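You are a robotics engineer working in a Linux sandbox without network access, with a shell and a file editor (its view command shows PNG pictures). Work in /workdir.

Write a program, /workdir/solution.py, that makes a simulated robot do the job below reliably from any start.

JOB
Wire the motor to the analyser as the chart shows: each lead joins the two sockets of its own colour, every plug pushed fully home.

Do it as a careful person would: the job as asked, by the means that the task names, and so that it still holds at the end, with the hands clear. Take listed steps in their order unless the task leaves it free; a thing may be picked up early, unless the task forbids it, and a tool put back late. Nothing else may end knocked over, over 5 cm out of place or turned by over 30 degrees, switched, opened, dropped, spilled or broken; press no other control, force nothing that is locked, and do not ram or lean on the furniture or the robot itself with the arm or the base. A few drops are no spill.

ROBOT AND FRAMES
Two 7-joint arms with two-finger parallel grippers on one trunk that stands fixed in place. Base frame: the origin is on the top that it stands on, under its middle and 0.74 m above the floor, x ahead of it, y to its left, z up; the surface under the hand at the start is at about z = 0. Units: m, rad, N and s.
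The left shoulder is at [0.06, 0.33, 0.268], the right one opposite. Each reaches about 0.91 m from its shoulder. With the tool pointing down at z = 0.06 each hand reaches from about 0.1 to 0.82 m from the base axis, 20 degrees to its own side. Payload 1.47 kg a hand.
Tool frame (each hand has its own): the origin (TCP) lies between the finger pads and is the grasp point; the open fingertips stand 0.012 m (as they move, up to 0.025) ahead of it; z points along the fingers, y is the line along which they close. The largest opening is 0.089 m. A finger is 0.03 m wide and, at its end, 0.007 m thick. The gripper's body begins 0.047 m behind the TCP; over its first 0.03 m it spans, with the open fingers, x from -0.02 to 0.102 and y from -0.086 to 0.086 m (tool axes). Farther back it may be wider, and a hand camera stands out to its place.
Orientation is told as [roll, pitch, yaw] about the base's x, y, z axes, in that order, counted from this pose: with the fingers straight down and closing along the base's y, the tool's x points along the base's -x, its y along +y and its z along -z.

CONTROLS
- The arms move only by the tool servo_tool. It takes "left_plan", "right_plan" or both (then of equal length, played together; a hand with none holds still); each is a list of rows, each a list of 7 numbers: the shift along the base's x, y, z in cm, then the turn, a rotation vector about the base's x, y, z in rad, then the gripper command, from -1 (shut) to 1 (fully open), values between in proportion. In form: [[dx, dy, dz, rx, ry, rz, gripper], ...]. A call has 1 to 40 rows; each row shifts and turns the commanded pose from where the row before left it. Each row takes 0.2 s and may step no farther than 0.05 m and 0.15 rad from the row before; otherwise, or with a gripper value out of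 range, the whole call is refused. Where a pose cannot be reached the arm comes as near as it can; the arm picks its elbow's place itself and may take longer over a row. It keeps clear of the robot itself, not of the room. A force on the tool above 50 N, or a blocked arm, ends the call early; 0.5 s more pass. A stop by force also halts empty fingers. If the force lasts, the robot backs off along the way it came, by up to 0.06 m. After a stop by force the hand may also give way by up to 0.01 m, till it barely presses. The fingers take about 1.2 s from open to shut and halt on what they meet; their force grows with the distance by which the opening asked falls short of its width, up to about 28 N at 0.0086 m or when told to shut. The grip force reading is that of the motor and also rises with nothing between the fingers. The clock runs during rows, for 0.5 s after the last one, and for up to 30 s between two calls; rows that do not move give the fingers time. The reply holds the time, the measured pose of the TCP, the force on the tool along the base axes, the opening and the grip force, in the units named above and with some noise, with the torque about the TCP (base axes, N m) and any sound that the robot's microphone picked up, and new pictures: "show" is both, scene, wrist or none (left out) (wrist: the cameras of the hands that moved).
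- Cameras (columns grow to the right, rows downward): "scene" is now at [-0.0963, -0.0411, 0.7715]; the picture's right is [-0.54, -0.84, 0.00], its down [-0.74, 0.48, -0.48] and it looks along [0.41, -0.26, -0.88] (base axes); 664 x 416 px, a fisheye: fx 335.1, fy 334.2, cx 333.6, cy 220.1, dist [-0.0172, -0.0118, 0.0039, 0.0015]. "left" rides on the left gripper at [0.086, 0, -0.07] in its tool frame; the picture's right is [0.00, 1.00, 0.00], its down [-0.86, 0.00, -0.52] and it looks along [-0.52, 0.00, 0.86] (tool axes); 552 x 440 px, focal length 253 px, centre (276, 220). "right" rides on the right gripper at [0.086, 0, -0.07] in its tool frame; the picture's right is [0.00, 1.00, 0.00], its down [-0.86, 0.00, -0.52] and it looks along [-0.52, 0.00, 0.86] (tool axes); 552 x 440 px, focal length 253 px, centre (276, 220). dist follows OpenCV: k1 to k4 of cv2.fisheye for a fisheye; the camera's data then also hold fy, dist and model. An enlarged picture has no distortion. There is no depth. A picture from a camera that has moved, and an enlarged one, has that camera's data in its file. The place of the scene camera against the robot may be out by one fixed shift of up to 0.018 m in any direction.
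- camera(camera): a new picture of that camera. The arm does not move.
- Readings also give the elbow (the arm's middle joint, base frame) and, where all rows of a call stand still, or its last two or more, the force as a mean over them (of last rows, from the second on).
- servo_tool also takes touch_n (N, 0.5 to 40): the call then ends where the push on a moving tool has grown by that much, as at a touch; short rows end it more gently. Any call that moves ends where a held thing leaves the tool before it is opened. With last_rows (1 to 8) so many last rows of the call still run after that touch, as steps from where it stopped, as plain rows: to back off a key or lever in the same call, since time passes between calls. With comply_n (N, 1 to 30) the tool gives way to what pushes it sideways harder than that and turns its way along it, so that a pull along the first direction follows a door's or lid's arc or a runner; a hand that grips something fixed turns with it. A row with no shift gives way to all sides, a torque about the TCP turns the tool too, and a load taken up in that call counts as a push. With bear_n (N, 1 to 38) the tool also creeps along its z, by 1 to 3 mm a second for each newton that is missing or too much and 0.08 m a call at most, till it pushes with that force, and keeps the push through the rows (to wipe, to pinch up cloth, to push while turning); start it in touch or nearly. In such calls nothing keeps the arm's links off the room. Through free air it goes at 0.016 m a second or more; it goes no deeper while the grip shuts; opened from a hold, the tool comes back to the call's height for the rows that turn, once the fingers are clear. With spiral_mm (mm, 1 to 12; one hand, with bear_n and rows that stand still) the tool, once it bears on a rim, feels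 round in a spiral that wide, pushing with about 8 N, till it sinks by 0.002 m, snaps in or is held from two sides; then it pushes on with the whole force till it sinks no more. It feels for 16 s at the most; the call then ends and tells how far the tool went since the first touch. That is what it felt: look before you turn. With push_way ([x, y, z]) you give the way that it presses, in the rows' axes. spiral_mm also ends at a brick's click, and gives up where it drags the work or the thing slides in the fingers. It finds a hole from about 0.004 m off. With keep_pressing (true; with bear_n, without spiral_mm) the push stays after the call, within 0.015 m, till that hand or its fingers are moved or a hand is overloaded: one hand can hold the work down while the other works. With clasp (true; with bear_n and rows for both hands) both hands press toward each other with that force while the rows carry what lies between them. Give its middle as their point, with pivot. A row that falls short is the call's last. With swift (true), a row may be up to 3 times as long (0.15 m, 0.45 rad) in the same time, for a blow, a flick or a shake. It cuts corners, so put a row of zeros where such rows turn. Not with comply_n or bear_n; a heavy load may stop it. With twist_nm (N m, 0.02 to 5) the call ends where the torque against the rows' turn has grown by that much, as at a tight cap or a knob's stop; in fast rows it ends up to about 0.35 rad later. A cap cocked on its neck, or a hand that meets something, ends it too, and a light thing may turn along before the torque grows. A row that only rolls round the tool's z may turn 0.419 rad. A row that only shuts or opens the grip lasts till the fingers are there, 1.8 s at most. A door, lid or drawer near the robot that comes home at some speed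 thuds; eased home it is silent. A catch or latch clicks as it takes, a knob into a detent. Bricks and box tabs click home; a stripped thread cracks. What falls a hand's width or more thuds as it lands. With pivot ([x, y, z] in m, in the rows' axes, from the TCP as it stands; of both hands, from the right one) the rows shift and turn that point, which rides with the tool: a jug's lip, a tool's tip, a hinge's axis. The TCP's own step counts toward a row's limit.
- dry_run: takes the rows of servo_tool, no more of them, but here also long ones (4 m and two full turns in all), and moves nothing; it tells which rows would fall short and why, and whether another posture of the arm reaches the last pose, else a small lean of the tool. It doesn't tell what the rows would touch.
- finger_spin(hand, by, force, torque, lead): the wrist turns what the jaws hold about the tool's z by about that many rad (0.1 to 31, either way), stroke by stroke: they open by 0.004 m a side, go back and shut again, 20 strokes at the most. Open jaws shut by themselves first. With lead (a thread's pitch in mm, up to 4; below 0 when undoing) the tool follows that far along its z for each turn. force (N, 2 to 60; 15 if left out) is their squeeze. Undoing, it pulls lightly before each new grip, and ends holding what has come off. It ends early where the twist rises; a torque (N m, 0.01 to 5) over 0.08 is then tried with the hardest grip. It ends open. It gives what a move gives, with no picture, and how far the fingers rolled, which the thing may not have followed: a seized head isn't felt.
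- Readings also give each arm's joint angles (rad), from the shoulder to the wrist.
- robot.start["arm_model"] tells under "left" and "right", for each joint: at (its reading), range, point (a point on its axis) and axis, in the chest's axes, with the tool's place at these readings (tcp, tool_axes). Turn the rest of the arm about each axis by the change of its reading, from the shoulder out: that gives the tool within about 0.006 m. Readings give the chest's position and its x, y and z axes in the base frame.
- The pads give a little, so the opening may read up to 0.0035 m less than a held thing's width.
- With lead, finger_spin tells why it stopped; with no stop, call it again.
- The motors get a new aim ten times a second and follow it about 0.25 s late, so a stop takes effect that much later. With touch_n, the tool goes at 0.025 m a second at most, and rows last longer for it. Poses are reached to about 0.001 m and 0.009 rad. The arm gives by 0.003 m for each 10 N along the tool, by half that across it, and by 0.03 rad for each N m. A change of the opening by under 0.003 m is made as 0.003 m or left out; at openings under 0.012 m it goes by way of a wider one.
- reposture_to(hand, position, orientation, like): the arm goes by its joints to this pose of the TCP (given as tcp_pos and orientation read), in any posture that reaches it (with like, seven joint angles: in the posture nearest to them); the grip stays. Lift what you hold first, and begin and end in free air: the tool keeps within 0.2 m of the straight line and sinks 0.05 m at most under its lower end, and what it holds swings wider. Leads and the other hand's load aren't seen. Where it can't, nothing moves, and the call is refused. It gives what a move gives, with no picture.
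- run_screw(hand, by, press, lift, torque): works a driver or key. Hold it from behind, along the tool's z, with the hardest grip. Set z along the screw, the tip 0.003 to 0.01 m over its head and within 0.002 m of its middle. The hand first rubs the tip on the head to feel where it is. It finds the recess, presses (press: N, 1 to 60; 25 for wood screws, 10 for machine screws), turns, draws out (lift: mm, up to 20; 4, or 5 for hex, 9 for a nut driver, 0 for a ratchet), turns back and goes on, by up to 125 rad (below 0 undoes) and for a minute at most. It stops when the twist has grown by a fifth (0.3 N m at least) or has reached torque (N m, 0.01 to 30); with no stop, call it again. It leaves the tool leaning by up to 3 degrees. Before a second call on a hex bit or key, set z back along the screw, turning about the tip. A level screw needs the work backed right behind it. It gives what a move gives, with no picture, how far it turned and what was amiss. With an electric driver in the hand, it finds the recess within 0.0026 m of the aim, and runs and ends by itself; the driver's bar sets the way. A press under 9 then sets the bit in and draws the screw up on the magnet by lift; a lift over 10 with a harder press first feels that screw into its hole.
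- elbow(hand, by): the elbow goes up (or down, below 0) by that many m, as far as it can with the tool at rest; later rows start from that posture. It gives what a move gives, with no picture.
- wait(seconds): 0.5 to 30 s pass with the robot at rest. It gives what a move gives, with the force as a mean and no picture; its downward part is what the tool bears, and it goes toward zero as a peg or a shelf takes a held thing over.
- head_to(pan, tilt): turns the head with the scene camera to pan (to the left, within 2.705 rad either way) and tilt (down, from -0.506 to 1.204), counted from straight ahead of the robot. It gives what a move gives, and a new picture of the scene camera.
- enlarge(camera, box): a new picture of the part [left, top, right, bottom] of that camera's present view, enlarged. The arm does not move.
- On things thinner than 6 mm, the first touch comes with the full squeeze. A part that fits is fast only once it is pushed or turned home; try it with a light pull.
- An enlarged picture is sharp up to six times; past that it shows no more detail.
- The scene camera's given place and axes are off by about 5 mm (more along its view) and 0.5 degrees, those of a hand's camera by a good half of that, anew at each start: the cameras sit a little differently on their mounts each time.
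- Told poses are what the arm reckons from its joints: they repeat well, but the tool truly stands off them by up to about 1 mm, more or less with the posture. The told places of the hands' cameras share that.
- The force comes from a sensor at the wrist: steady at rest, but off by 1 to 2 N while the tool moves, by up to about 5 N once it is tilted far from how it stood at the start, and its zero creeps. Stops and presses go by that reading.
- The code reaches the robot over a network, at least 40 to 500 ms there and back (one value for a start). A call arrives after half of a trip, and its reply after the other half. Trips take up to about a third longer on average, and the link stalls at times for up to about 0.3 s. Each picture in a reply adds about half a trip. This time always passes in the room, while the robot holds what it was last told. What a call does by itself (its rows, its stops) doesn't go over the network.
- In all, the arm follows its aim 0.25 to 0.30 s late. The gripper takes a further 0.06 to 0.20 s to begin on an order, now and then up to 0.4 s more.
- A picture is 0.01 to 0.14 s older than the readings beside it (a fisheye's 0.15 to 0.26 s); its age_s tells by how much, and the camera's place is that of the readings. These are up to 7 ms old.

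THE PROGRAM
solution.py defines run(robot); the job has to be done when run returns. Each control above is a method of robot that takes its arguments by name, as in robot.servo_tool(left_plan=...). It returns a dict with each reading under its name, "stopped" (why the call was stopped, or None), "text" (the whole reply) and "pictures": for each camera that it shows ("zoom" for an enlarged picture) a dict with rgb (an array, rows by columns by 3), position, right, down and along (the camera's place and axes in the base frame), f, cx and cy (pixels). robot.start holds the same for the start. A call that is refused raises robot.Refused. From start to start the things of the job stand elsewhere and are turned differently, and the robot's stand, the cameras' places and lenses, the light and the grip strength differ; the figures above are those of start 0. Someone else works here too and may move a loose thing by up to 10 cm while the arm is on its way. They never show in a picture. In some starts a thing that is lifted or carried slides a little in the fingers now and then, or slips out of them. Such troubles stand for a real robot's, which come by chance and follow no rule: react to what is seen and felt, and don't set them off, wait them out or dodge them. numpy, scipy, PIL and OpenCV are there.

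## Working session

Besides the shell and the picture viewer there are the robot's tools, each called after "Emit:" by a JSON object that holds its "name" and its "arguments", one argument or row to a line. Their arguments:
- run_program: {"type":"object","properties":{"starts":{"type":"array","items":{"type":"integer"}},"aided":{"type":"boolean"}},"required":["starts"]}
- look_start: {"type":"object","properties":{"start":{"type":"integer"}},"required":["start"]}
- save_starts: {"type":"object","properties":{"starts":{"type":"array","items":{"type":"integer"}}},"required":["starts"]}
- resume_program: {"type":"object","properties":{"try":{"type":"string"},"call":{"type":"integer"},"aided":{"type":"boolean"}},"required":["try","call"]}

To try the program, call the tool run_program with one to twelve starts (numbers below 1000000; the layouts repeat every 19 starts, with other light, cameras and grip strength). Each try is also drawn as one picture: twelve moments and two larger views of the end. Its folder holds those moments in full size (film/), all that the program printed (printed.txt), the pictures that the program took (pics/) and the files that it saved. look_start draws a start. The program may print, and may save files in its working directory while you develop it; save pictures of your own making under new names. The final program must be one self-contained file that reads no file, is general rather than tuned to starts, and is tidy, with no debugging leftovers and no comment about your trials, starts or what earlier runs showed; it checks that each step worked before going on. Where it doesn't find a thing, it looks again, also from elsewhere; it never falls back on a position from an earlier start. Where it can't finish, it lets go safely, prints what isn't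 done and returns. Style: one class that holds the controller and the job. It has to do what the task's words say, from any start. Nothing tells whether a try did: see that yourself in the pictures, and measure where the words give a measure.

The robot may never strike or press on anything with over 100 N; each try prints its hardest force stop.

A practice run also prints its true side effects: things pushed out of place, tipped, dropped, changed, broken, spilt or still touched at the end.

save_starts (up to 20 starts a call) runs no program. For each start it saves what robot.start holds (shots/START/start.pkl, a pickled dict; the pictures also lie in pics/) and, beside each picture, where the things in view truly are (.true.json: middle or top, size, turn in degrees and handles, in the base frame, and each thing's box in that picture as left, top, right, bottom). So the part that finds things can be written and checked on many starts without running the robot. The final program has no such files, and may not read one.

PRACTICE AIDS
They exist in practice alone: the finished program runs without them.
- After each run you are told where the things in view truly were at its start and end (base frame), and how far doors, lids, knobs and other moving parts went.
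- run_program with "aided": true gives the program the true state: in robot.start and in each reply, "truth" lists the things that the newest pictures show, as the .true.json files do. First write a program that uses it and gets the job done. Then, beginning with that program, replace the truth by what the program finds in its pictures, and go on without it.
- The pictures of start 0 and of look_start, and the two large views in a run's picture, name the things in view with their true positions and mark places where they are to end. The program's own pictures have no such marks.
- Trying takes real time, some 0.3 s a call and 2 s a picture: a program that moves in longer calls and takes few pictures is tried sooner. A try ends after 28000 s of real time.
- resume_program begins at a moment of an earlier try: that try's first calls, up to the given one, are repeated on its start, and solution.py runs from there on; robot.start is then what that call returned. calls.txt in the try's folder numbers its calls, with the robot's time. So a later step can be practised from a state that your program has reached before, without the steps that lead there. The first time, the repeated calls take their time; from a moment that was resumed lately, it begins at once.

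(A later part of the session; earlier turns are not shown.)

View /workdir/tmp/m1.png

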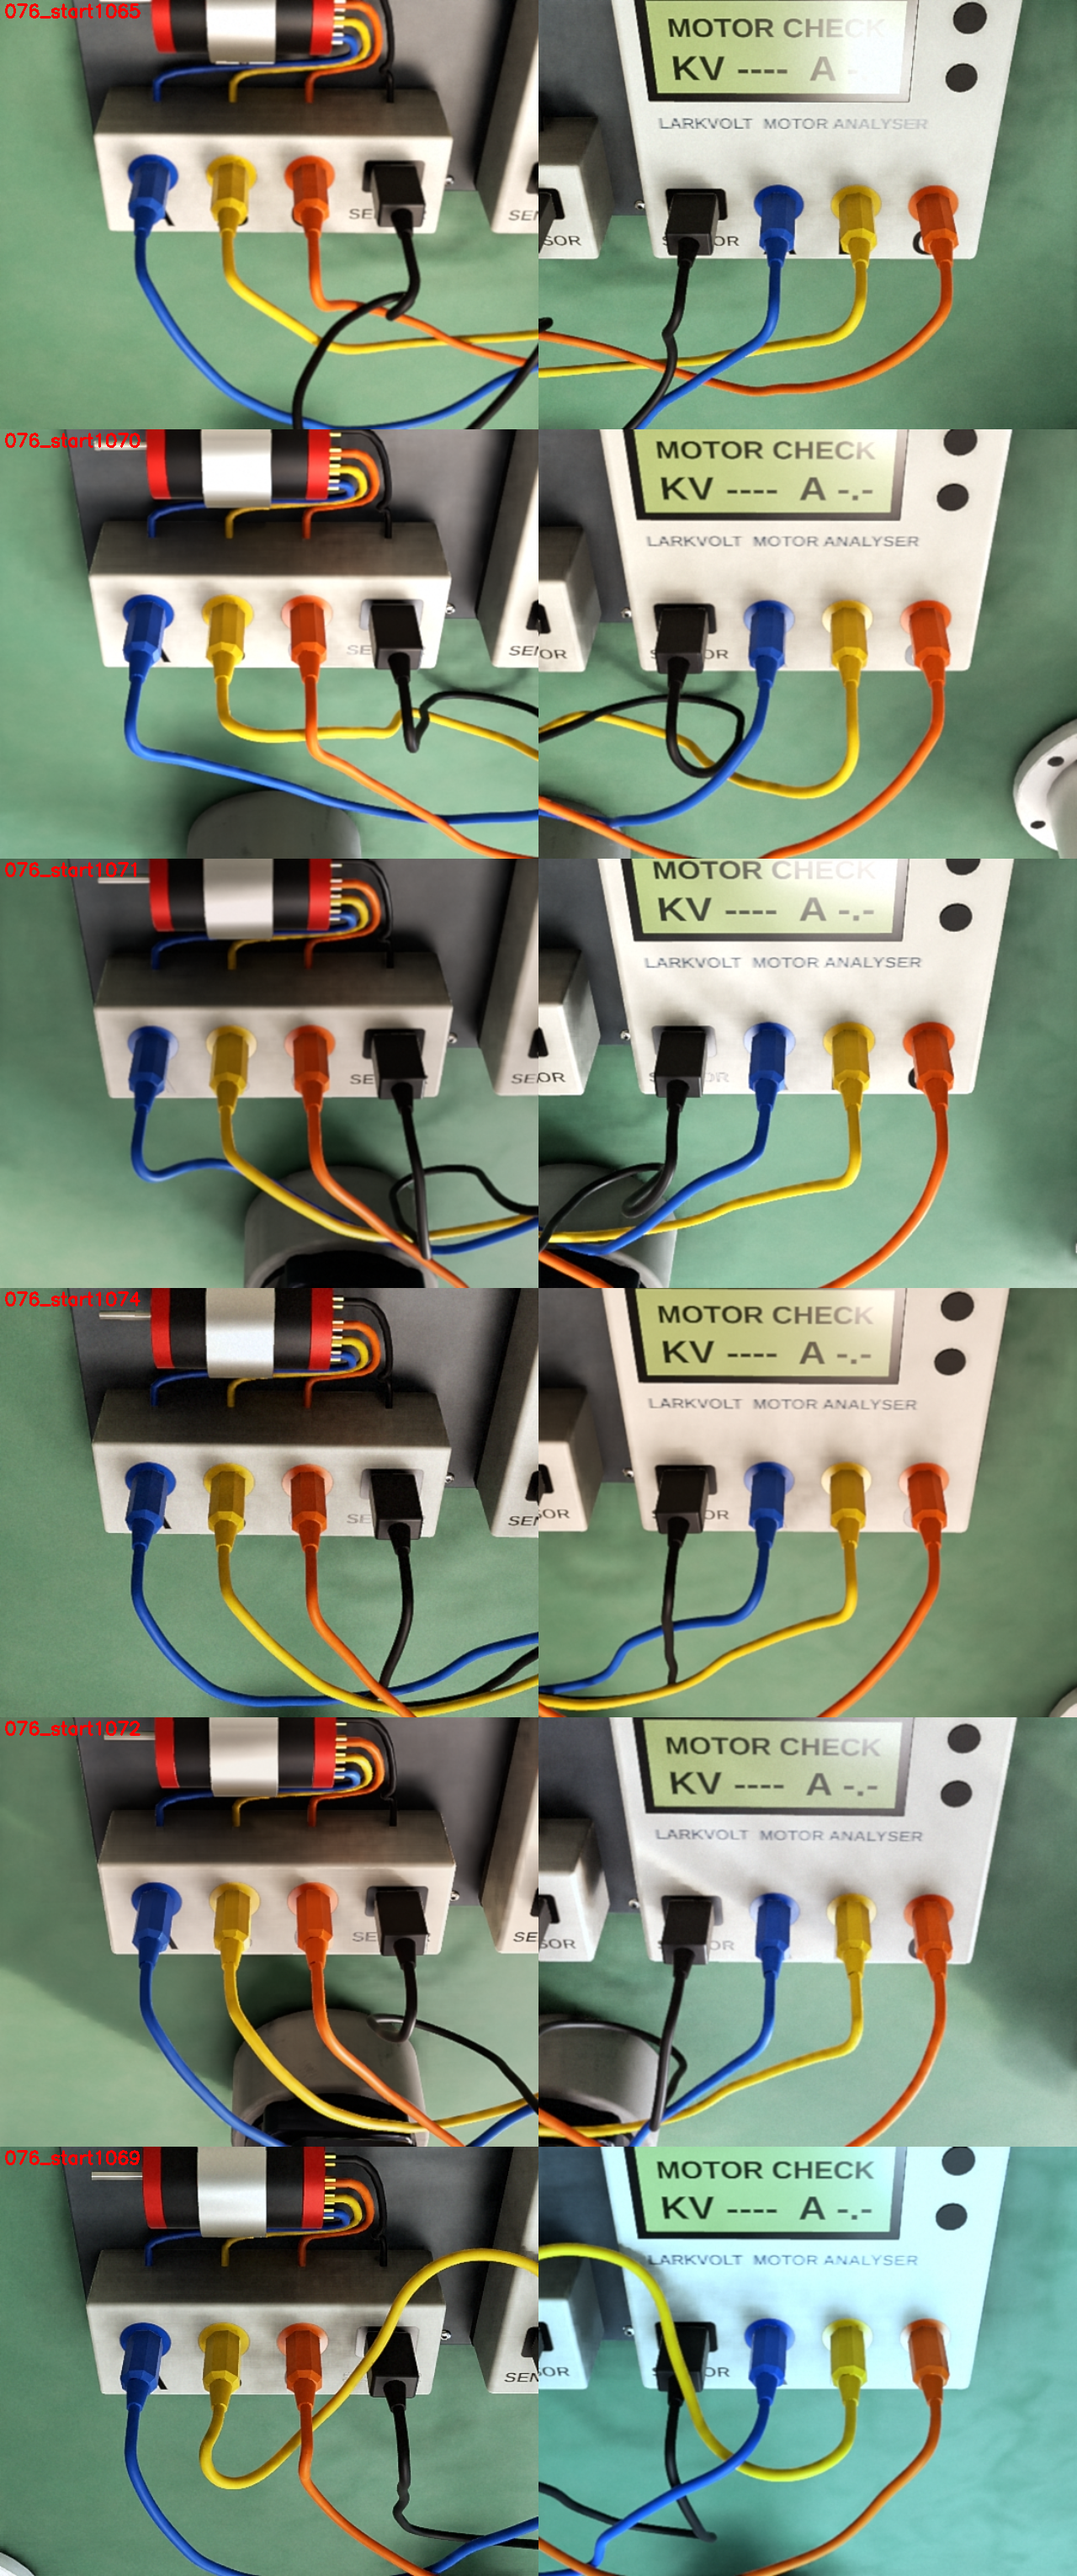

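View /workdir/tmp/m2.png

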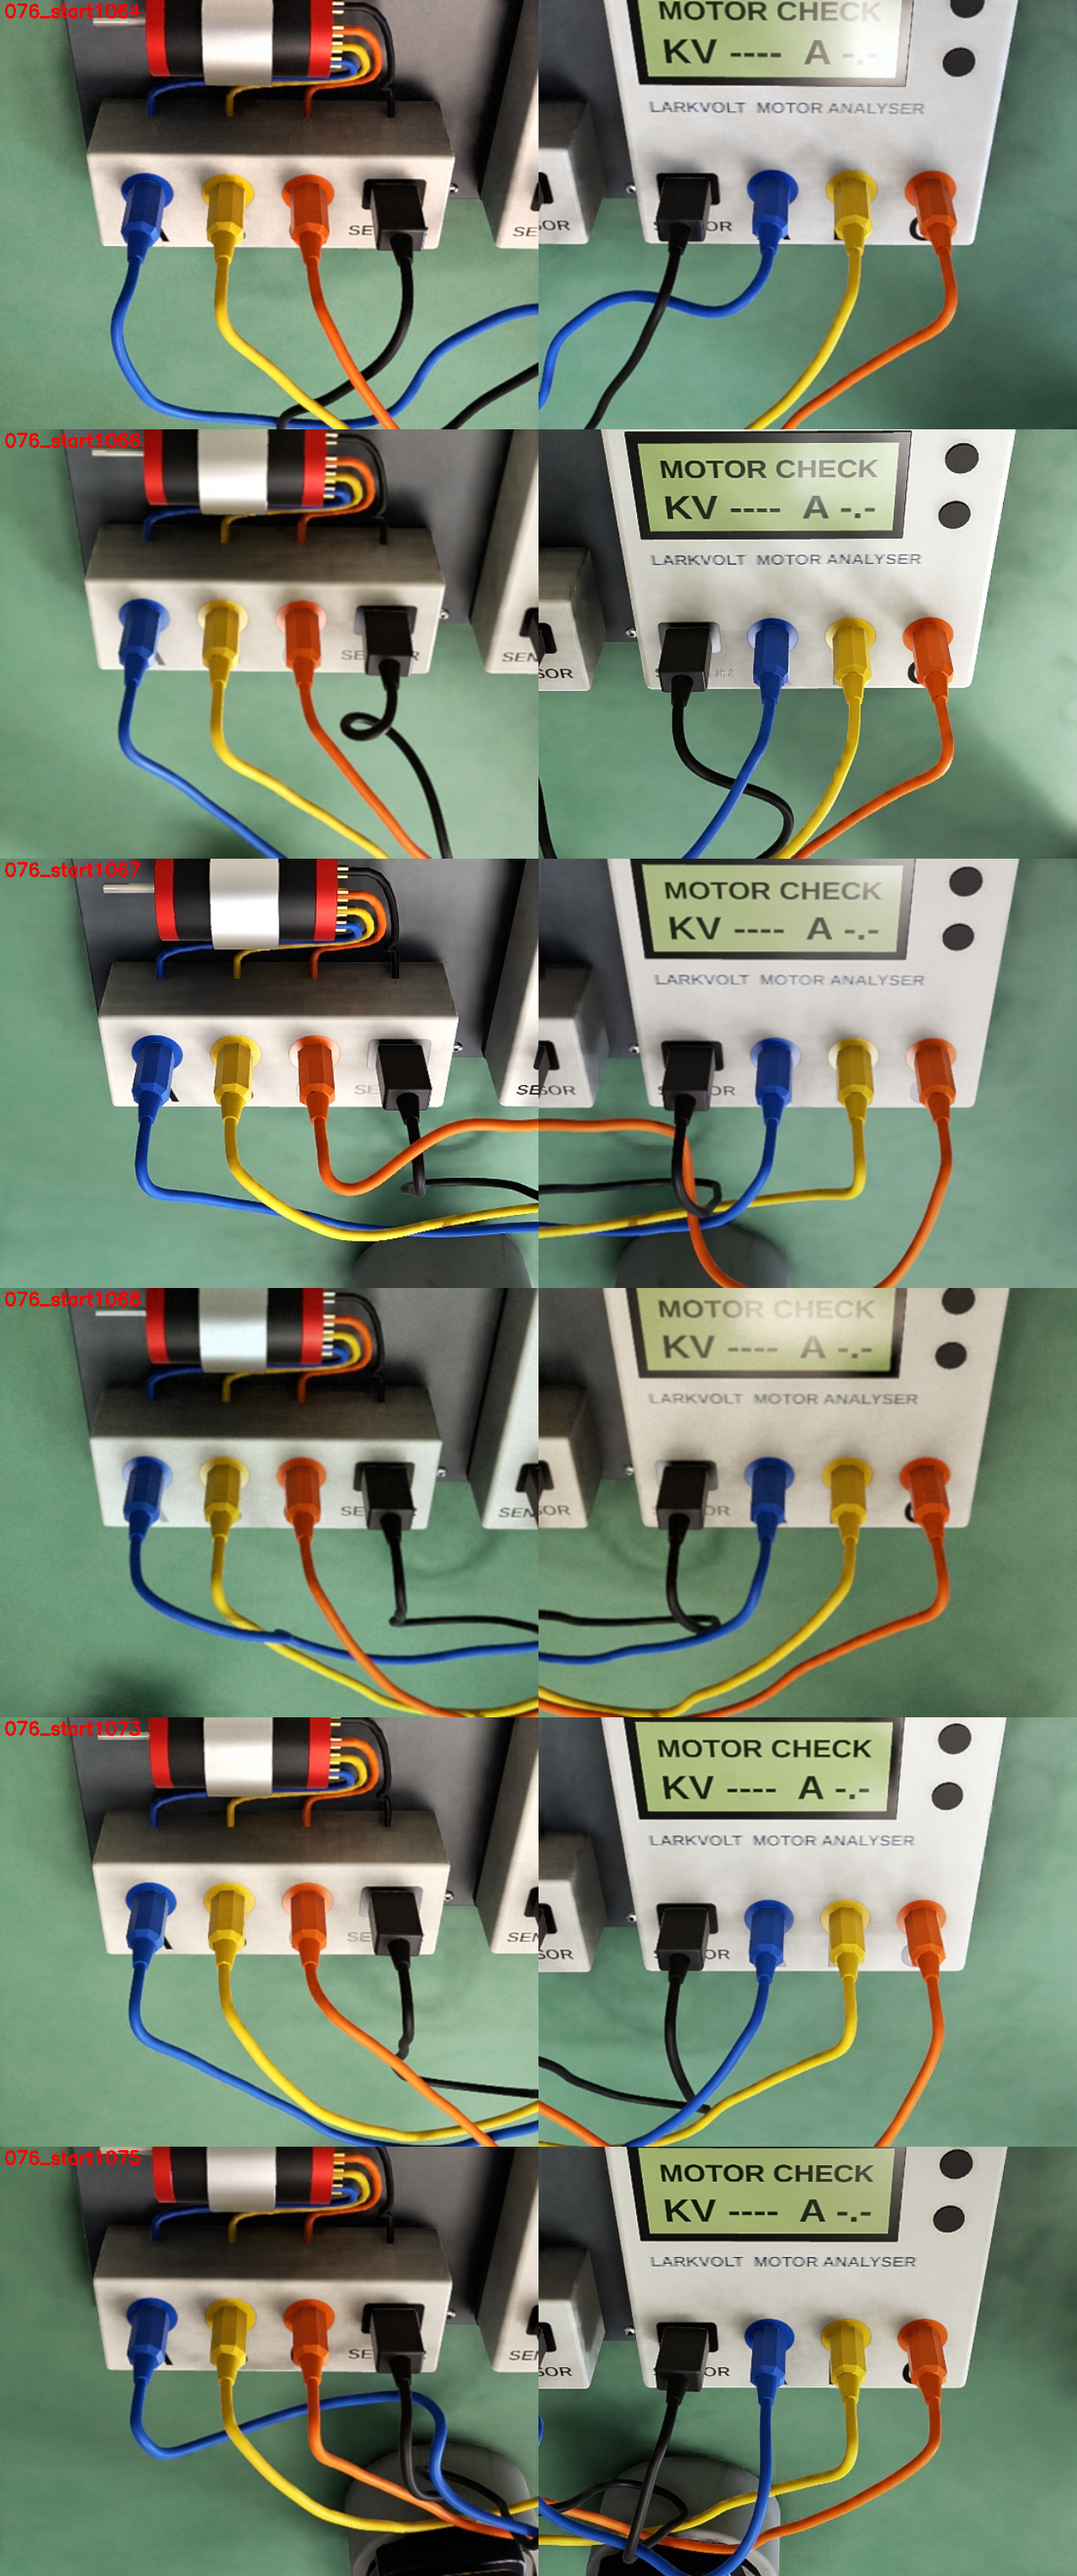

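View /workdir/runs/076_start1065/film.png

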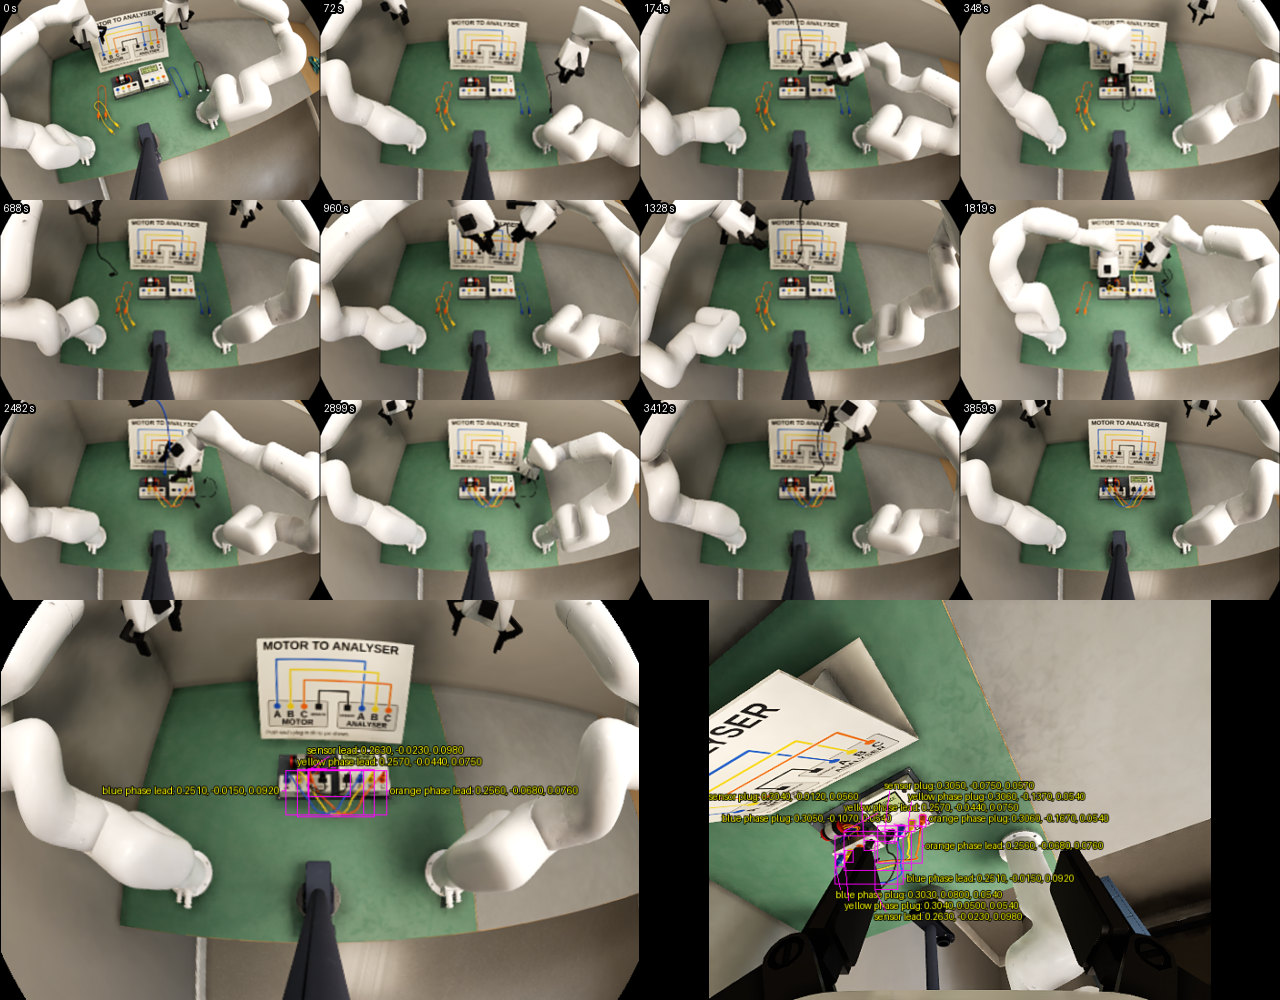

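```bash
cd /workdir; cat dev/parts/30_arm.py; cat dev/parts/55_plan.py; grep -l "way is not free" runs/06[0-9]*/printed.txt runs/07*/printed.txt
```

```text
    # ------------------------------------------------------------------ arm model

    def frames(self, hand, q):
        q = np.asarray(q, float)
        R = np.broadcast_to(np.eye(3), q.shape[:-1] + (3, 3))
        t = np.broadcast_to(self.shoulder[hand], q.shape[:-1] + (3,))
        Rs, ts = [R], [t]
        for i, point in enumerate(JOINT_POINTS):
            after = R @ (about(1, q[..., i]) if i % 2 else about(2, MIRROR[hand] * q[..., i]))
            t = t + (R - after) @ point
            R = after
            Rs.append(R)
            ts.append(t)
        return np.stack(Rs, -3), np.stack(ts, -2)

    def forward(self, hand, q):
        R, t = self.frames(hand, q)
        return R[..., 7, :, :] @ TCP + t[..., 7, :], R[..., 7, :, :] @ TOOL_AT_ZERO

    def balls(self, hand, q):
        R, t = self.frames(hand, q)
        local = np.vstack([LINK_BALLS[:, 1:4] * [1, MIRROR[hand], 1], TCP + HAND_BALLS[:, :3] @ TOOL_AT_ZERO])
        return apply(R[..., BALL_LINK, :, :], local) + t[..., BALL_LINK, :]

    def postures(self, hand, p, R, step=0.06):
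        """All sets of joint angles that reach a pose, sampled along the last joint."""
        s = MIRROR[hand]
        low, high = self.limits[hand].T
        q7 = np.tile(np.arange(low[6], high[6], step), 4)
        branch, flip = np.repeat([[1, -1, 1, -1], [1, 1, -1, -1]], len(q7) // 4, axis=1)
        R6 = R @ TOOL_AT_ZERO @ about(2, -s * q7)
        reach = p + R6 @ (WRIST - TCP) - self.shoulder[hand]
        fore = WRIST - ELBOW
        a, b = np.linalg.norm(ELBOW), np.linalg.norm(fore)
        with np.errstate(invalid="ignore", divide="ignore"):
            q4 = np.arccos(((reach ** 2).sum(1) - a * a - b * b) / (2 * a * b))
            q4 += np.arctan2(ELBOW[0], ELBOW[2]) - np.arctan2(fore[0], fore[2])
            R4 = about(1, q4)
            u0, u = unit(ELBOW + R4 @ fore), unit(reach)
            cos = (R4[:, :, 2] * u0).sum(1)
            n0 = unit(R4[:, :, 2] - cos[:, None] * u0)
            along = (R6[:, :, 1] * u).sum(1)
            across = unit(R6[:, :, 1] - along[:, None] * u)
            c = -cos * along / np.sqrt((1 - cos ** 2) * (1 - along ** 2))
            n = c[:, None] * across + (branch * np.sqrt(1 - c * c))[:, None] * np.cross(u, across)
        R3 = np.stack([u, n, np.cross(u, n)], -1) @ np.stack([u0, n0, np.cross(u0, n0)], -2)
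        rest = np.swapaxes(R3 @ R4, 1, 2) @ R6
        q = np.column_stack([
            s * np.arctan2(flip * R3[:, 1, 2], flip * R3[:, 0, 2]), flip * np.arccos(np.clip(R3[:, 2, 2], -1, 1)),
            s * np.arctan2(flip * R3[:, 2, 1], -flip * R3[:, 2, 0]), q4,
            s * np.arctan2(-rest[:, 0, 1], rest[:, 1, 1]), np.arctan2(-rest[:, 2, 0], rest[:, 2, 2]), q7])
        return q[((q > low) & (q < high)).all(1)]

    def jacobian(self, hand, q):
        """The tool's pose in postures q, and how each joint shifts and turns it."""
        Rs, ts = self.frames(hand, q)
        tcp = Rs[..., 7, :, :] @ TCP + ts[..., 7, :]
        axes = np.stack([Rs[..., i, :, 1] if i % 2 else MIRROR[hand] * Rs[..., i, :, 2] for i in range(7)], -2)
        points = apply(Rs[..., :7, :, :], JOINT_POINTS) + ts[..., :7, :]
        shifts = np.cross(axes, tcp[..., None, :] - points)
        return tcp, Rs[..., 7, :, :] @ TOOL_AT_ZERO, np.concatenate([shifts, axes], -1)

    def follow(self, hand, q, p, R):
        """The least joint motion from the postures q to a near pose, as the robot's servo makes it."""
        for _ in range(2):
            tcp, axes, Jt = self.jacobian(hand, q)
            D = R @ np.swapaxes(axes, -1, -2)
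            turn = (D - np.swapaxes(D, -1, -2))[..., [2, 0, 1], [1, 2, 0]] / 2
            miss = np.concatenate([p - tcp, turn], -1)[..., None]
            q = q + (Jt @ np.linalg.solve(np.swapaxes(Jt, -1, -2) @ Jt + 1e-5 * np.eye(6), miss))[..., 0]
        return q

    def play_left(self, hand, q):
        """How far postures are from the joints' ends, on the scale of a clearance."""
        low, high = self.limits[hand].T
        return 0.15 * (np.minimum(q - low, high - q).min(-1) - 0.04)

    def deftness(self, hand, q):
        """How far postures are from those in which the tool cannot move every way, on the scale of a clearance."""
        Jt = self.jacobian(hand, q)[2] * (1, 1, 1, 0.2, 0.2, 0.2)
        weakest = np.sqrt(np.abs(np.linalg.eigvalsh(np.swapaxes(Jt, -1, -2) @ Jt)[..., 0]))
        return np.minimum(0.4 * (weakest - 0.035), self.play_left(hand, q) - 0.006)

    def standing_plugs(self):
        return [box(*corners, *self.socket_pose(socket)) for socket in self.plugged for corners in STANDING_BOXES]

    def obstacles(self):
        rig = [box(low, high, *self.rig) for low, high in RIG_BOXES] if self.rig else []
        return self.room + rig + self.standing_plugs()

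    def clearance(self, hand, q, floor=0.0, alone=False):
        """Room to spare in postures q (m): to the world, the other arm and the arm itself."""
        balls = self.balls(hand, q)
        moving = BALL_LINK >= 2
        centres, reach = balls[..., moving, :], (BALL_RADIUS + BALL_MARGIN)[moving]
        others = self.balls(OTHER[hand], self.joints(OTHER[hand]))
        apart = (centres ** 2).sum(-1)[..., None] - 2 * centres @ others.T + (others ** 2).sum(-1)
        gap = np.minimum(box_gap(centres, self.obstacles()), (np.sqrt(apart) - BALL_RADIUS - 0.02).min(-1) + alone)
        gap = np.minimum(gap, centres[..., 2] - floor * (BALL_LINK[moving] >= 5))
        i, j = SELF_PAIRS
        own = np.linalg.norm(balls[..., i, :] - balls[..., j, :], axis=-1) - BALL_RADIUS[i] - BALL_RADIUS[j] - 0.01
        return np.minimum((gap - reach).min(-1), own.min(-1))

    def trace(self, hand, q, poses, leeway=0.0, alone=False):
        """Plays a way of the tool from the postures q. Gives the postures at its end and the least room on it.

        Poses out of reach count as a lack of room, and so do, less the leeway, joints that near their ends or race.
        """
        q = np.array(q, float, ndmin=2)
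        least = self.clearance(hand, q, alone=alone)
        for p, R in steps(poses, 0.035, 0.2):
            live = np.flatnonzero(least > -0.03)
            if not len(live):
                break
            after = self.follow(hand, q[live], p, R)
            ease = np.minimum(0.2 * (0.55 - np.abs(after - q[live]).max(-1)), self.play_left(hand, after))
            reach = 0.1 - 50 * np.linalg.norm(self.forward(hand, after)[0] - p, axis=-1)
            least[live] = np.min([least[live], ease + leeway, reach, self.clearance(hand, after, alone=alone)], 0)
            q[live] = after
        return q, least

    def free_air(self, hand, q):
        """Clearance of a hand that has to stay above the cords and away from a hanging lead."""
        p, R = self.forward(hand, q)
        tips = p + 0.005 * R[..., 2]
        fingers = np.minimum(box_gap(tips, self.obstacles()) - 0.045, tips[..., 2] - 0.02 - CORD_HEIGHT)
        parts = np.concatenate([self.balls(hand, q), tips[..., None, :]], -2)
        cord = (box_gap(parts, self.dangling) - np.r_[BALL_RADIUS, 0.055]).min(-1)
        return np.min([self.clearance(hand, q, CORD_HEIGHT - 0.02), fingers, cord, self.play_left(hand, q)], 0)

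    def route(self, hand, start, goal):
        """Postures to pass on a free way by the joints, or None."""
        t = np.linspace(0, 1, 16)[:, None, None]
        need = min(0.005, *(self.free_air(hand, np.array([start, goal])) - 0.004))

        def linked(a, b):
            return self.free_air(hand, a + t * (b - a)).min(0) >= need

        if linked(np.array([start, goal]), (start + goal) / 2).all():
            return [goal]
        for spread in (0.1, 0.25, 0.5, 0.5, 0.9, 0.9):
            share = self.random.uniform(0, 1, (80, 7))
            vias = (1 - share) * (start + goal) / 2 + share * PARKED + self.random.normal(0, spread, (80, 7))
            vias = vias[self.free_air(hand, vias) > 0.015]
            ways = np.array(list(product([start], vias[linked(start, vias)], vias[linked(goal, vias)], [goal])))
            if len(ways):
                legs = np.abs(np.diff(ways, axis=1)).max(-1)
                ways = ways[np.argsort(legs.sum(1) + 10 * (legs[:, 1] > 0))[:80]]
                for _, first, last, _ in ways[linked(ways[:, 1], ways[:, 2])]:
                    return [first] * (first != last).any().item() + [last, goal]
        return None

    # ------------------------------------------------------------------ moving

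    def joints(self, hand):
        return np.array(self.now[hand + "_joint angles"])

    def pose(self, hand):
        turn = Rotation.from_euler("xyz", self.now[hand + "_orientation"]).as_matrix()
        return np.array(self.now[hand + "_tcp_pos"]), turn @ TOOL_DOWN

    def force(self, hand):
        return np.array(self.now[hand + "_ft_force"])

    def width(self, hand):
        return self.now[hand + "_width"]

    def play(self, hand, rows, **options):
        """Runs rows of shift (m) and turn. Returns why they were stopped, if they were."""
        grip = float(np.clip(2 * self.opening[hand] / FULL_WIDTH - 1, -1, 1))
        rows = [[float(x) for x in (*np.multiply(row[:3], 100), *row[3:], grip)] for row in rows]
        self.now = self.robot.servo_tool(**{hand + "_plan": rows}, **options)
        self.snapped |= "snap" in self.now["text"]
        return self.now["stopped"]

    def is_free(self, hand, *poses):
        """Whether the tool can go through the poses from where it is."""
        room = self.trace(hand, self.joints(hand), [self.pose(hand), *poses], leeway=0.06)[1][0]
        return room >= min(-0.008, self.clearance(hand, self.joints(hand)) - 0.002)

    def swing_elbow(self, hand, *poses):
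        """Swings the arm, with the tool at rest, to the posture that leaves most room on a way."""
        here, drift = self.pose(hand), np.array([[1.0], [-1.0]])
        chain = [np.tile(self.joints(hand), (2, 1))]
        for _ in range(16):
            idle = np.linalg.svd(self.jacobian(hand, chain[-1])[2])[0][..., -1]
            drift = idle * np.sign((idle * drift).sum(-1, keepdims=True))
            chain.append(self.follow(hand, chain[-1] + 0.12 * drift, *here))
        chain = np.array(chain)
        passed = np.minimum.accumulate(np.minimum(self.clearance(hand, chain), self.play_left(hand, chain)))
        rooms = self.trace(hand, chain.reshape(-1, 7), [here, *poses])[1].reshape(-1, 2)
        barred = passed < np.minimum(passed[0], 0)
        worth = np.minimum(rooms, 0.012) - 0.0003 * np.arange(len(chain))[:, None] - 10 * barred
        far, way = np.unravel_index(worth.argmax(), worth.shape)
        for q in chain[far:0:-3, way][::-1]:
            self.reposture(hand, q)

    def glide(self, hand, *poses, pace=0.03, touch=None):
        """Moves the tool through the poses while its way is free. Tells whether it met something, when it feels.

        The arm picks its elbow's place itself, so a long way is checked anew stretch by stretch.
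        """
        way = steps([self.pose(hand), *poses], pace, min(0.14, 8 * pace))
        stretch = min(40, round(0.12 / pace))
        last = self.pose(hand)
        for first in range(0, len(way), stretch):
            rest = way[first:] if first else poses
            if not self.is_free(hand, *rest):
                self.swing_elbow(hand, *rest)
                if not self.is_free(hand, *rest):
                    raise RuntimeError("the arm's way is not free")
            part = way[first:first + stretch]
            rows = [np.r_[p1 - p0, turn_between(R0, R1)] for (p0, R0), (p1, R1) in zip([last, *part], part)]
            stopped = self.play(hand, rows, **({"touch_n": touch} if touch else {}))
            if stopped and touch and "as much as was asked" in stopped:
                return True
            if stopped:
                raise RuntimeError(stopped)
            last = part[-1]
            if np.linalg.norm(self.pose(hand)[0] - last[0]) > 0.015:
                raise RuntimeError("the arm fell short")
        return False

    def shift(self, hand, by, **options):
        p, R = self.pose(hand)
        return self.glide(hand, (p + by, R), **options)

    def set_opening(self, hand, width):
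        self.opening[hand] = width
        self.play(hand, [STILL] * 2)

    def reposture(self, hand, q, halvings=2):
        """Goes straight to a posture by the joints; in shorter legs if that is refused."""
        p, R = self.forward(hand, q)
        angles = Rotation.from_matrix(R @ TOOL_DOWN).as_euler("xyz").tolist()
        try:
            self.now = self.robot.reposture_to(hand=hand, position=p.tolist(), orientation=angles, like=q.tolist())
        except self.robot.Refused:
            if not halvings:
                raise
            self.reposture(hand, (self.joints(hand) + q) / 2, halvings - 1)
            self.reposture(hand, q, halvings - 1)
        if self.now["stopped"]:
            raise RuntimeError(self.now["stopped"])

    def travel(self, hand, goal):
        """Takes a hand to a posture through free air."""
        way = self.route(hand, self.joints(hand), goal)
        if way is None:
            raise RuntimeError("no free way for the arm")
        for end in way:
            start = self.joints(hand)
            t = np.linspace(0, 1, 13)[:, None]
            tips = self.forward(hand, start + t * (end - start))[0]
            bow = np.linalg.norm(tips - tips[0] - t * (tips[-1] - tips[0]), axis=1).max()
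            sag = min(tips[0, 2], tips[-1, 2]) - tips[:, 2].min()
            parts = int(np.ceil(np.sqrt(max(bow / 0.15, sag / 0.035, 1e-6))))
            for q in np.linspace(start, end, parts + 1)[1:]:
                self.reposture(hand, q)

    def park(self, hand):
        if np.abs(self.joints(hand) - PARKED)[:6].max() > 0.1:
            self.travel(hand, np.r_[PARKED[:6], np.clip(self.joints(hand)[6], -2.6, 2.6)])

    def easiest(self, hand, postures, spare, least=0.0):
        """The number of the best posture that has room and a free way to it: roomy first, then near. Or None."""
        away = np.abs(postures - self.joints(hand))
        worth = np.minimum(3 * spare, 0.03) - 0.004 * away[:, :6].max(1) - 0.001 * away.sum(1)
        left = spare > least
        for _ in range(3):
            if left.any():
                best = np.where(left, worth, -np.inf).argmax()
                if self.route(hand, self.joints(hand), postures[best]):
                    return best
                left &= np.abs(postures - postures[best]).max(1) > 0.6
        return None

    def go_to(self, hand, p, R):
        postures = self.postures(hand, p, R)
        best = self.easiest(hand, postures, self.free_air(hand, postures) / 3)
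        return best is not None and self.attempt(self.travel, hand, postures[best])

    # ------------------------------------------------------------------ planning

    def finger_room(self, tool, opening, boxes):
        """Room between the fingers at a pose and the table or boxes."""
        local = np.vstack([(FINGER_BALLS[:, :3] + (0, opening / 2, 0)) * (1, side, 1) for side in (-1, 1)])
        centres = tool[0] + local @ tool[1].T
        return (np.minimum(box_gap(centres, boxes), centres[:, 2]) - np.tile(FINGER_BALLS[:, 3], 2)).min()

    def top_grip(self, plug, manner):
        """The tool's pose for taking a loose plug from above in a manner, as deep as there is room; or None."""
        turn, lean, opening = manner
        R = tool_axes(heading(plug[1][:, 2]) + turn, lean)
        ends = PAD_CORNERS @ R.T
        p = plug[0] - 0.013 * plug[1][:, 2] - ends.mean(0) + np.ptp(ends[:, 2]) / 4 * UP
        tools = [(p + height * UP, R) for height in np.arange(-0.005, 0.0045, 0.0005)]
        return next((tool for tool in tools if self.finger_room(tool, opening, self.obstacles()) > 0.001), None)

    def tries_at(self, lead, plug):
        """The manners in which a plug has been tried where it lies now."""
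        return [manner for name, manner, p in self.tried if name == lead and np.linalg.norm(p - plug[0]) < 0.02]

    def pick_options(self, lead):
        """The grips on a lead's loose plugs: the least tried first, then those that are handy and clear of others."""
        options = []
        for plug, view in self.loose[lead]:
            partners = [pose for pose, _ in self.loose[lead] if pose is not plug]
            neighbours = [box((-0.007, -0.0085, -0.03), (0.007, 0.0085, 0.01), *pose)
                          for plugs in self.loose.values() for pose, _ in plugs if pose is not plug]
            tries = self.tries_at(lead, plug)
            for manner in product((np.pi, 0), (0, 0.35, -0.35, 0.7, -0.7), (0.032, 0.023)):
                tool = self.top_grip(plug, manner)
                if tool and manner not in tries:
                    crowding = max(0.003 - self.finger_room(raised(tool, 0.003), manner[2], neighbours), 0)
                    cost = len(tries) + 100 * crowding + 0.3 * abs(manner[1]) - 10 * manner[2] + 20 * tool[0][2]
                    options += [(cost - 0.6 * is_handy(hand, plug, partners), hand, plug, view, manner, tool)
                                for hand in nearest_hands(plug[0])]
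        return [option[1:] for option in sorted(options, key=lambda option: option[0])]

    def pick_plans(self, lead):
        """Plans that bring a hand over a loose plug, down to it and up again with the whole lead."""
        for hand, plug, view, manner, tool in self.pick_options(lead):
            postures = self.postures(hand, *tool, step=0.12)
            room = np.minimum(self.clearance(hand, postures), self.deftness(hand, postures))
            postures, room = postures[room > 0], room[room > 0]
            starts, down = self.trace(hand, postures, [tool, above(tool, CORD_HEIGHT + 0.04)])
            up = self.trace(hand, starts, [above(tool, CORD_HEIGHT + 0.04), self.lifted(hand, tool)])[1]
            room = np.min([room, down, up, self.free_air(hand, starts)], 0)
            best = self.easiest(hand, starts, room)
            if best is not None:
                homely = np.abs(starts[best] - PARKED)[:4].max() < 1.6 and self.deftness(hand, starts[best]) > AMPLE
                yield SimpleNamespace(plug=plug, view=view, manner=manner, hand=hand, start=starts[best],
                                      room=room[best] * (1 if homely else 0.2))

    def lifted(self, hand, tool):
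        """A pose over a grip from which the whole lead hangs, drawn a little toward easy reach."""
        easy = np.array([0.33, 0.25 * SIDE[hand], 0])
        return above((0.75 * tool[0] + 0.25 * easy, tool[1]), LIFTED)

    def seats(self, hand, socket):
        """Poses that a plug may have in a socket, with the gripper behind the row."""
        p, R = self.socket_pose(socket)
        swings = (0,) if socket[0] == "black" else (0, 0.3, -0.3, 0.6, -0.6)
        return [(p, R @ pin_down(SIDE[hand] * swing)) for swing in swings]

    def lane(self, tool, length=0.12):
        """Poses that lead from a socket backward and up. Coming in by them, the hand pushes arched cords aside."""
        over = raised(tool, 0.03)
        p, R = pitched(over, 0.5, over[0] + 0.03 * over[1][:, 2])
        places = p + np.arange(0.03, length + 0.005, 0.01)[:, None] * unit(tool[1][:, 0] * (1, 1, 0))
        room = (box_gap(places[:, None] + BULK[:, :3] @ R.T, self.room) - BULK[:, 3]).min(-1)
        entry = places[max((room > 0.015).sum() - 1, 0)], R
        return [over, entry, raised(entry, 0.09)]

    def ways_in(self, hand, postures, start, held, socket):
        """Plans that go from postures at a pose to a socket, with the room that each posture leaves.

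        A lead's second plug comes by a short lane, so that its cord is not dragged behind the row.
        """
        length = 0.12 if len(self.open_sockets(socket[0])) > 1 else 0.04
        for seat in self.seats(hand, socket):
            end = joined(seat, inverse(held))
            over, entry, _ = self.lane(end, length)
            way = [above(entry, np.clip(start[0][2], WAITING, CROSSING)), entry, over]
            seated, rooms = self.trace(hand, postures, [start, *way, end], alone=True)
            rooms = np.minimum(rooms, self.deftness(hand, seated))
            if self.finger_room(end, 0.015, self.standing_plugs()) > -0.001:
                yield SimpleNamespace(seat=seat, way=way, rooms=rooms, room=rooms.max(initial=-1))

    def get_ready(self, hand, lead, *ways):
        """Takes a hand to the start of the first way that it can go, and on to a lead's socket. Gives that way."""
        for least, way in product((0, -0.007), ways):
            postures = self.postures(hand, *way[0], step=0.1)
            ends, rooms = self.trace(hand, postures, way)
            rooms = np.min([rooms, self.free_air(hand, postures), self.deftness(hand, postures)], 0)
            if lead and (rooms > least).any():
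                plan = best_of(self.ways_in(hand, ends, way[-1], good_hold(), (lead, BLOCK[hand])))
                rooms = np.minimum(rooms, plan.rooms if plan else -1)
            best = self.easiest(hand, postures, rooms, least)
            if best is not None:
                self.travel(hand, postures[best])
                return way
        raise RuntimeError("the %s hand has no posture for its next moves" % hand)

    def holding_axes(self, hand, swing, lean):
        """The tool's axes with its body swung and leaning to the hand's own side, and the held cord leaving inward."""
        flipped = pitch_of(self.grips[hand].held[1]) < 0
        return tool_axes(np.pi + SIDE[hand] * swing, -lean) @ about(2, np.pi * flipped)

    def holding_pose(self, hand, turn=0.0):
        """The pose from which a held lead hangs with its free plug at the catching place, turned so far."""
        R = about(0, -0.34 * SIDE[hand]) @ self.holding_axes(hand, np.pi / 2 + turn, 0)
        return CATCH_PLACE - free_end((np.zeros(3), R), self.grips[hand].held), R

    def turning(self, hand, start, end, dip=0.07):
        """The poses from one turn to another. They dip, since a plug that hangs still may not follow a small move."""
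        turns = np.linspace(start, end, 1 + int(np.ceil(abs(end - start) / 0.3)))
        return [raised(self.holding_pose(hand, turn), -dip) for turn in turns] + [self.holding_pose(hand, end)]

    def turning_range(self, hand, start):
        """The least and the greatest turn that a holding hand can make with ease."""
        free = [start]
        for end in (-4.8, -4.3, -3.8, -3.2, -2.6, -2.0, -1.4, -0.8, 0.2, 0.4, 0.6, 0.8, 1.2):
            way = [self.pose(hand), *self.turning(hand, start, end)]
            q, room = self.trace(hand, self.joints(hand), way, alone=True)
            free += [end] * bool(min(room, self.deftness(hand, q)) > 0)
        return min(free), max(free)

    def giving_pose(self, hand):
        """The pose in which a hand lets go of its end of a lead, when the other one holds it up."""
        return CATCH_PLACE + (0.05, 0.13 * SIDE[hand], 0.17), self.holding_axes(hand, np.pi / 2, 0.5)

    def waiting_pose(self, hand, socket):
        """Where a hand holds its plug while the other one works at a socket."""
        p, R = self.socket_pose(socket)
        return above((p + R @ (0.07, 0.17 * SIDE[hand], 0), R @ tool_axes(np.pi + SIDE[hand] * 1.3, -0.5)), WAITING)
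runs/067_start1007/printed.txt
runs/068_start1019/printed.txt
runs/068_start1023/printed.txt
runs/076_start1064/printed.txt
runs/076_start1065/printed.txt
```

```bash
cd /workdir; awk '$1>=140 && $1<=250' runs/076_start1065/calls.txt | cut -c1-170
```

```text
140 290.5 s servo_tool
141 292.1 s servo_tool
142 293.5 s servo_tool
143 294.9 s servo_tool
144 296.2 s servo_tool
145 297.6 s servo_tool
146 299.0 s servo_tool
147 300.4 s servo_tool
148 301.8 s servo_tool
149 303.8 s servo_tool
150 308.8 s servo_tool
151 313.2 s servo_tool
152 315.6 s reposture_to
153 321.3 s servo_tool
154 326.6 s servo_tool
155 331.6 s servo_tool
156 336.9 s servo_tool
157 338.4 s servo_tool
158 343.6 s servo_tool
159 348.2 s servo_tool
160 349.9 s servo_tool
161 351.0 s servo_tool
162 351.2 s enlarge
163 355.8 s servo_tool
164 357.0 s servo_tool
165 358.0 s servo_tool
166 359.2 s servo_tool
167 362.1 s servo_tool
168 363.5 s servo_tool
169 364.9 s servo_tool
170 366.3 s servo_tool
171 367.6 s servo_tool
172 367.9 s enlarge
173 373.0 s servo_tool
174 377.4 s servo_tool
175 382.8 s servo_tool
176 387.8 s servo_tool
177 392.9 s servo_tool
178 396.7 s servo_tool
179 402.0 s servo_tool
180 406.6 s servo_tool
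181 408.2 s servo_tool
182 409.4 s servo_tool
183 409.7 s enlarge
184 414.6 s servo_tool
185 419.0 s servo_tool
186 422.5 s servo_tool
187 425.1 s servo_tool
188 427.1 s servo_tool
189 429.3 s reposture_to
190 434.5 s servo_tool
191 437.6 s servo_tool
192 440.6 s servo_tool
193 442.1 s servo_tool
194 446.1 s servo_tool
195 451.4 s servo_tool
196 454.3 s servo_tool
197 457.1 s servo_tool
198 459.9 s servo_tool
199 462.7 s servo_tool
200 465.2 s servo_tool
201 468.0 s servo_tool
202 470.6 s servo_tool
203 473.1 s servo_tool
204 476.1 s servo_tool
205 478.7 s servo_tool
206 481.5 s servo_tool
207 484.1 s servo_tool
208 486.8 s servo_tool
209 489.4 s servo_tool
210 492.1 s servo_tool
211 493.5 s servo_tool
212 495.7 s servo_tool
213 496.9 s servo_tool
214 498.1 s servo_tool
215 499.8 s reposture_to
216 501.2 s reposture_to
217 503.1 s reposture_to
218 513.8 s wait
219 514.8 s servo_tool
220 515.0 s enlarge
221 516.5 s servo_tool
222 516.7 s enlarge
223 518.4 s servo_tool
224 519.6 s servo_tool
225 519.8 s enlarge
226 523.4 s reposture_to
227 526.5 s servo_tool
228 528.1 s servo_tool
229 530.8 s wait
230 531.0 s enlarge
231 532.8 s servo_tool
232 534.6 s servo_tool
233 536.6 s servo_tool
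234 539.1 s servo_tool
235 541.9 s servo_tool
236 544.3 s servo_tool
237 546.8 s servo_tool
238 549.2 s servo_tool
239 551.7 s servo_tool
240 554.4 s servo_tool
241 557.0 s servo_tool
242 559.7 s servo_tool
243 562.4 s servo_tool
244 565.1 s servo_tool
245 566.7 s servo_tool
246 568.9 s servo_tool
247 570.1 s servo_tool
248 571.2 s servo_tool
249 572.6 s reposture_to
250 583.3 s wait
```

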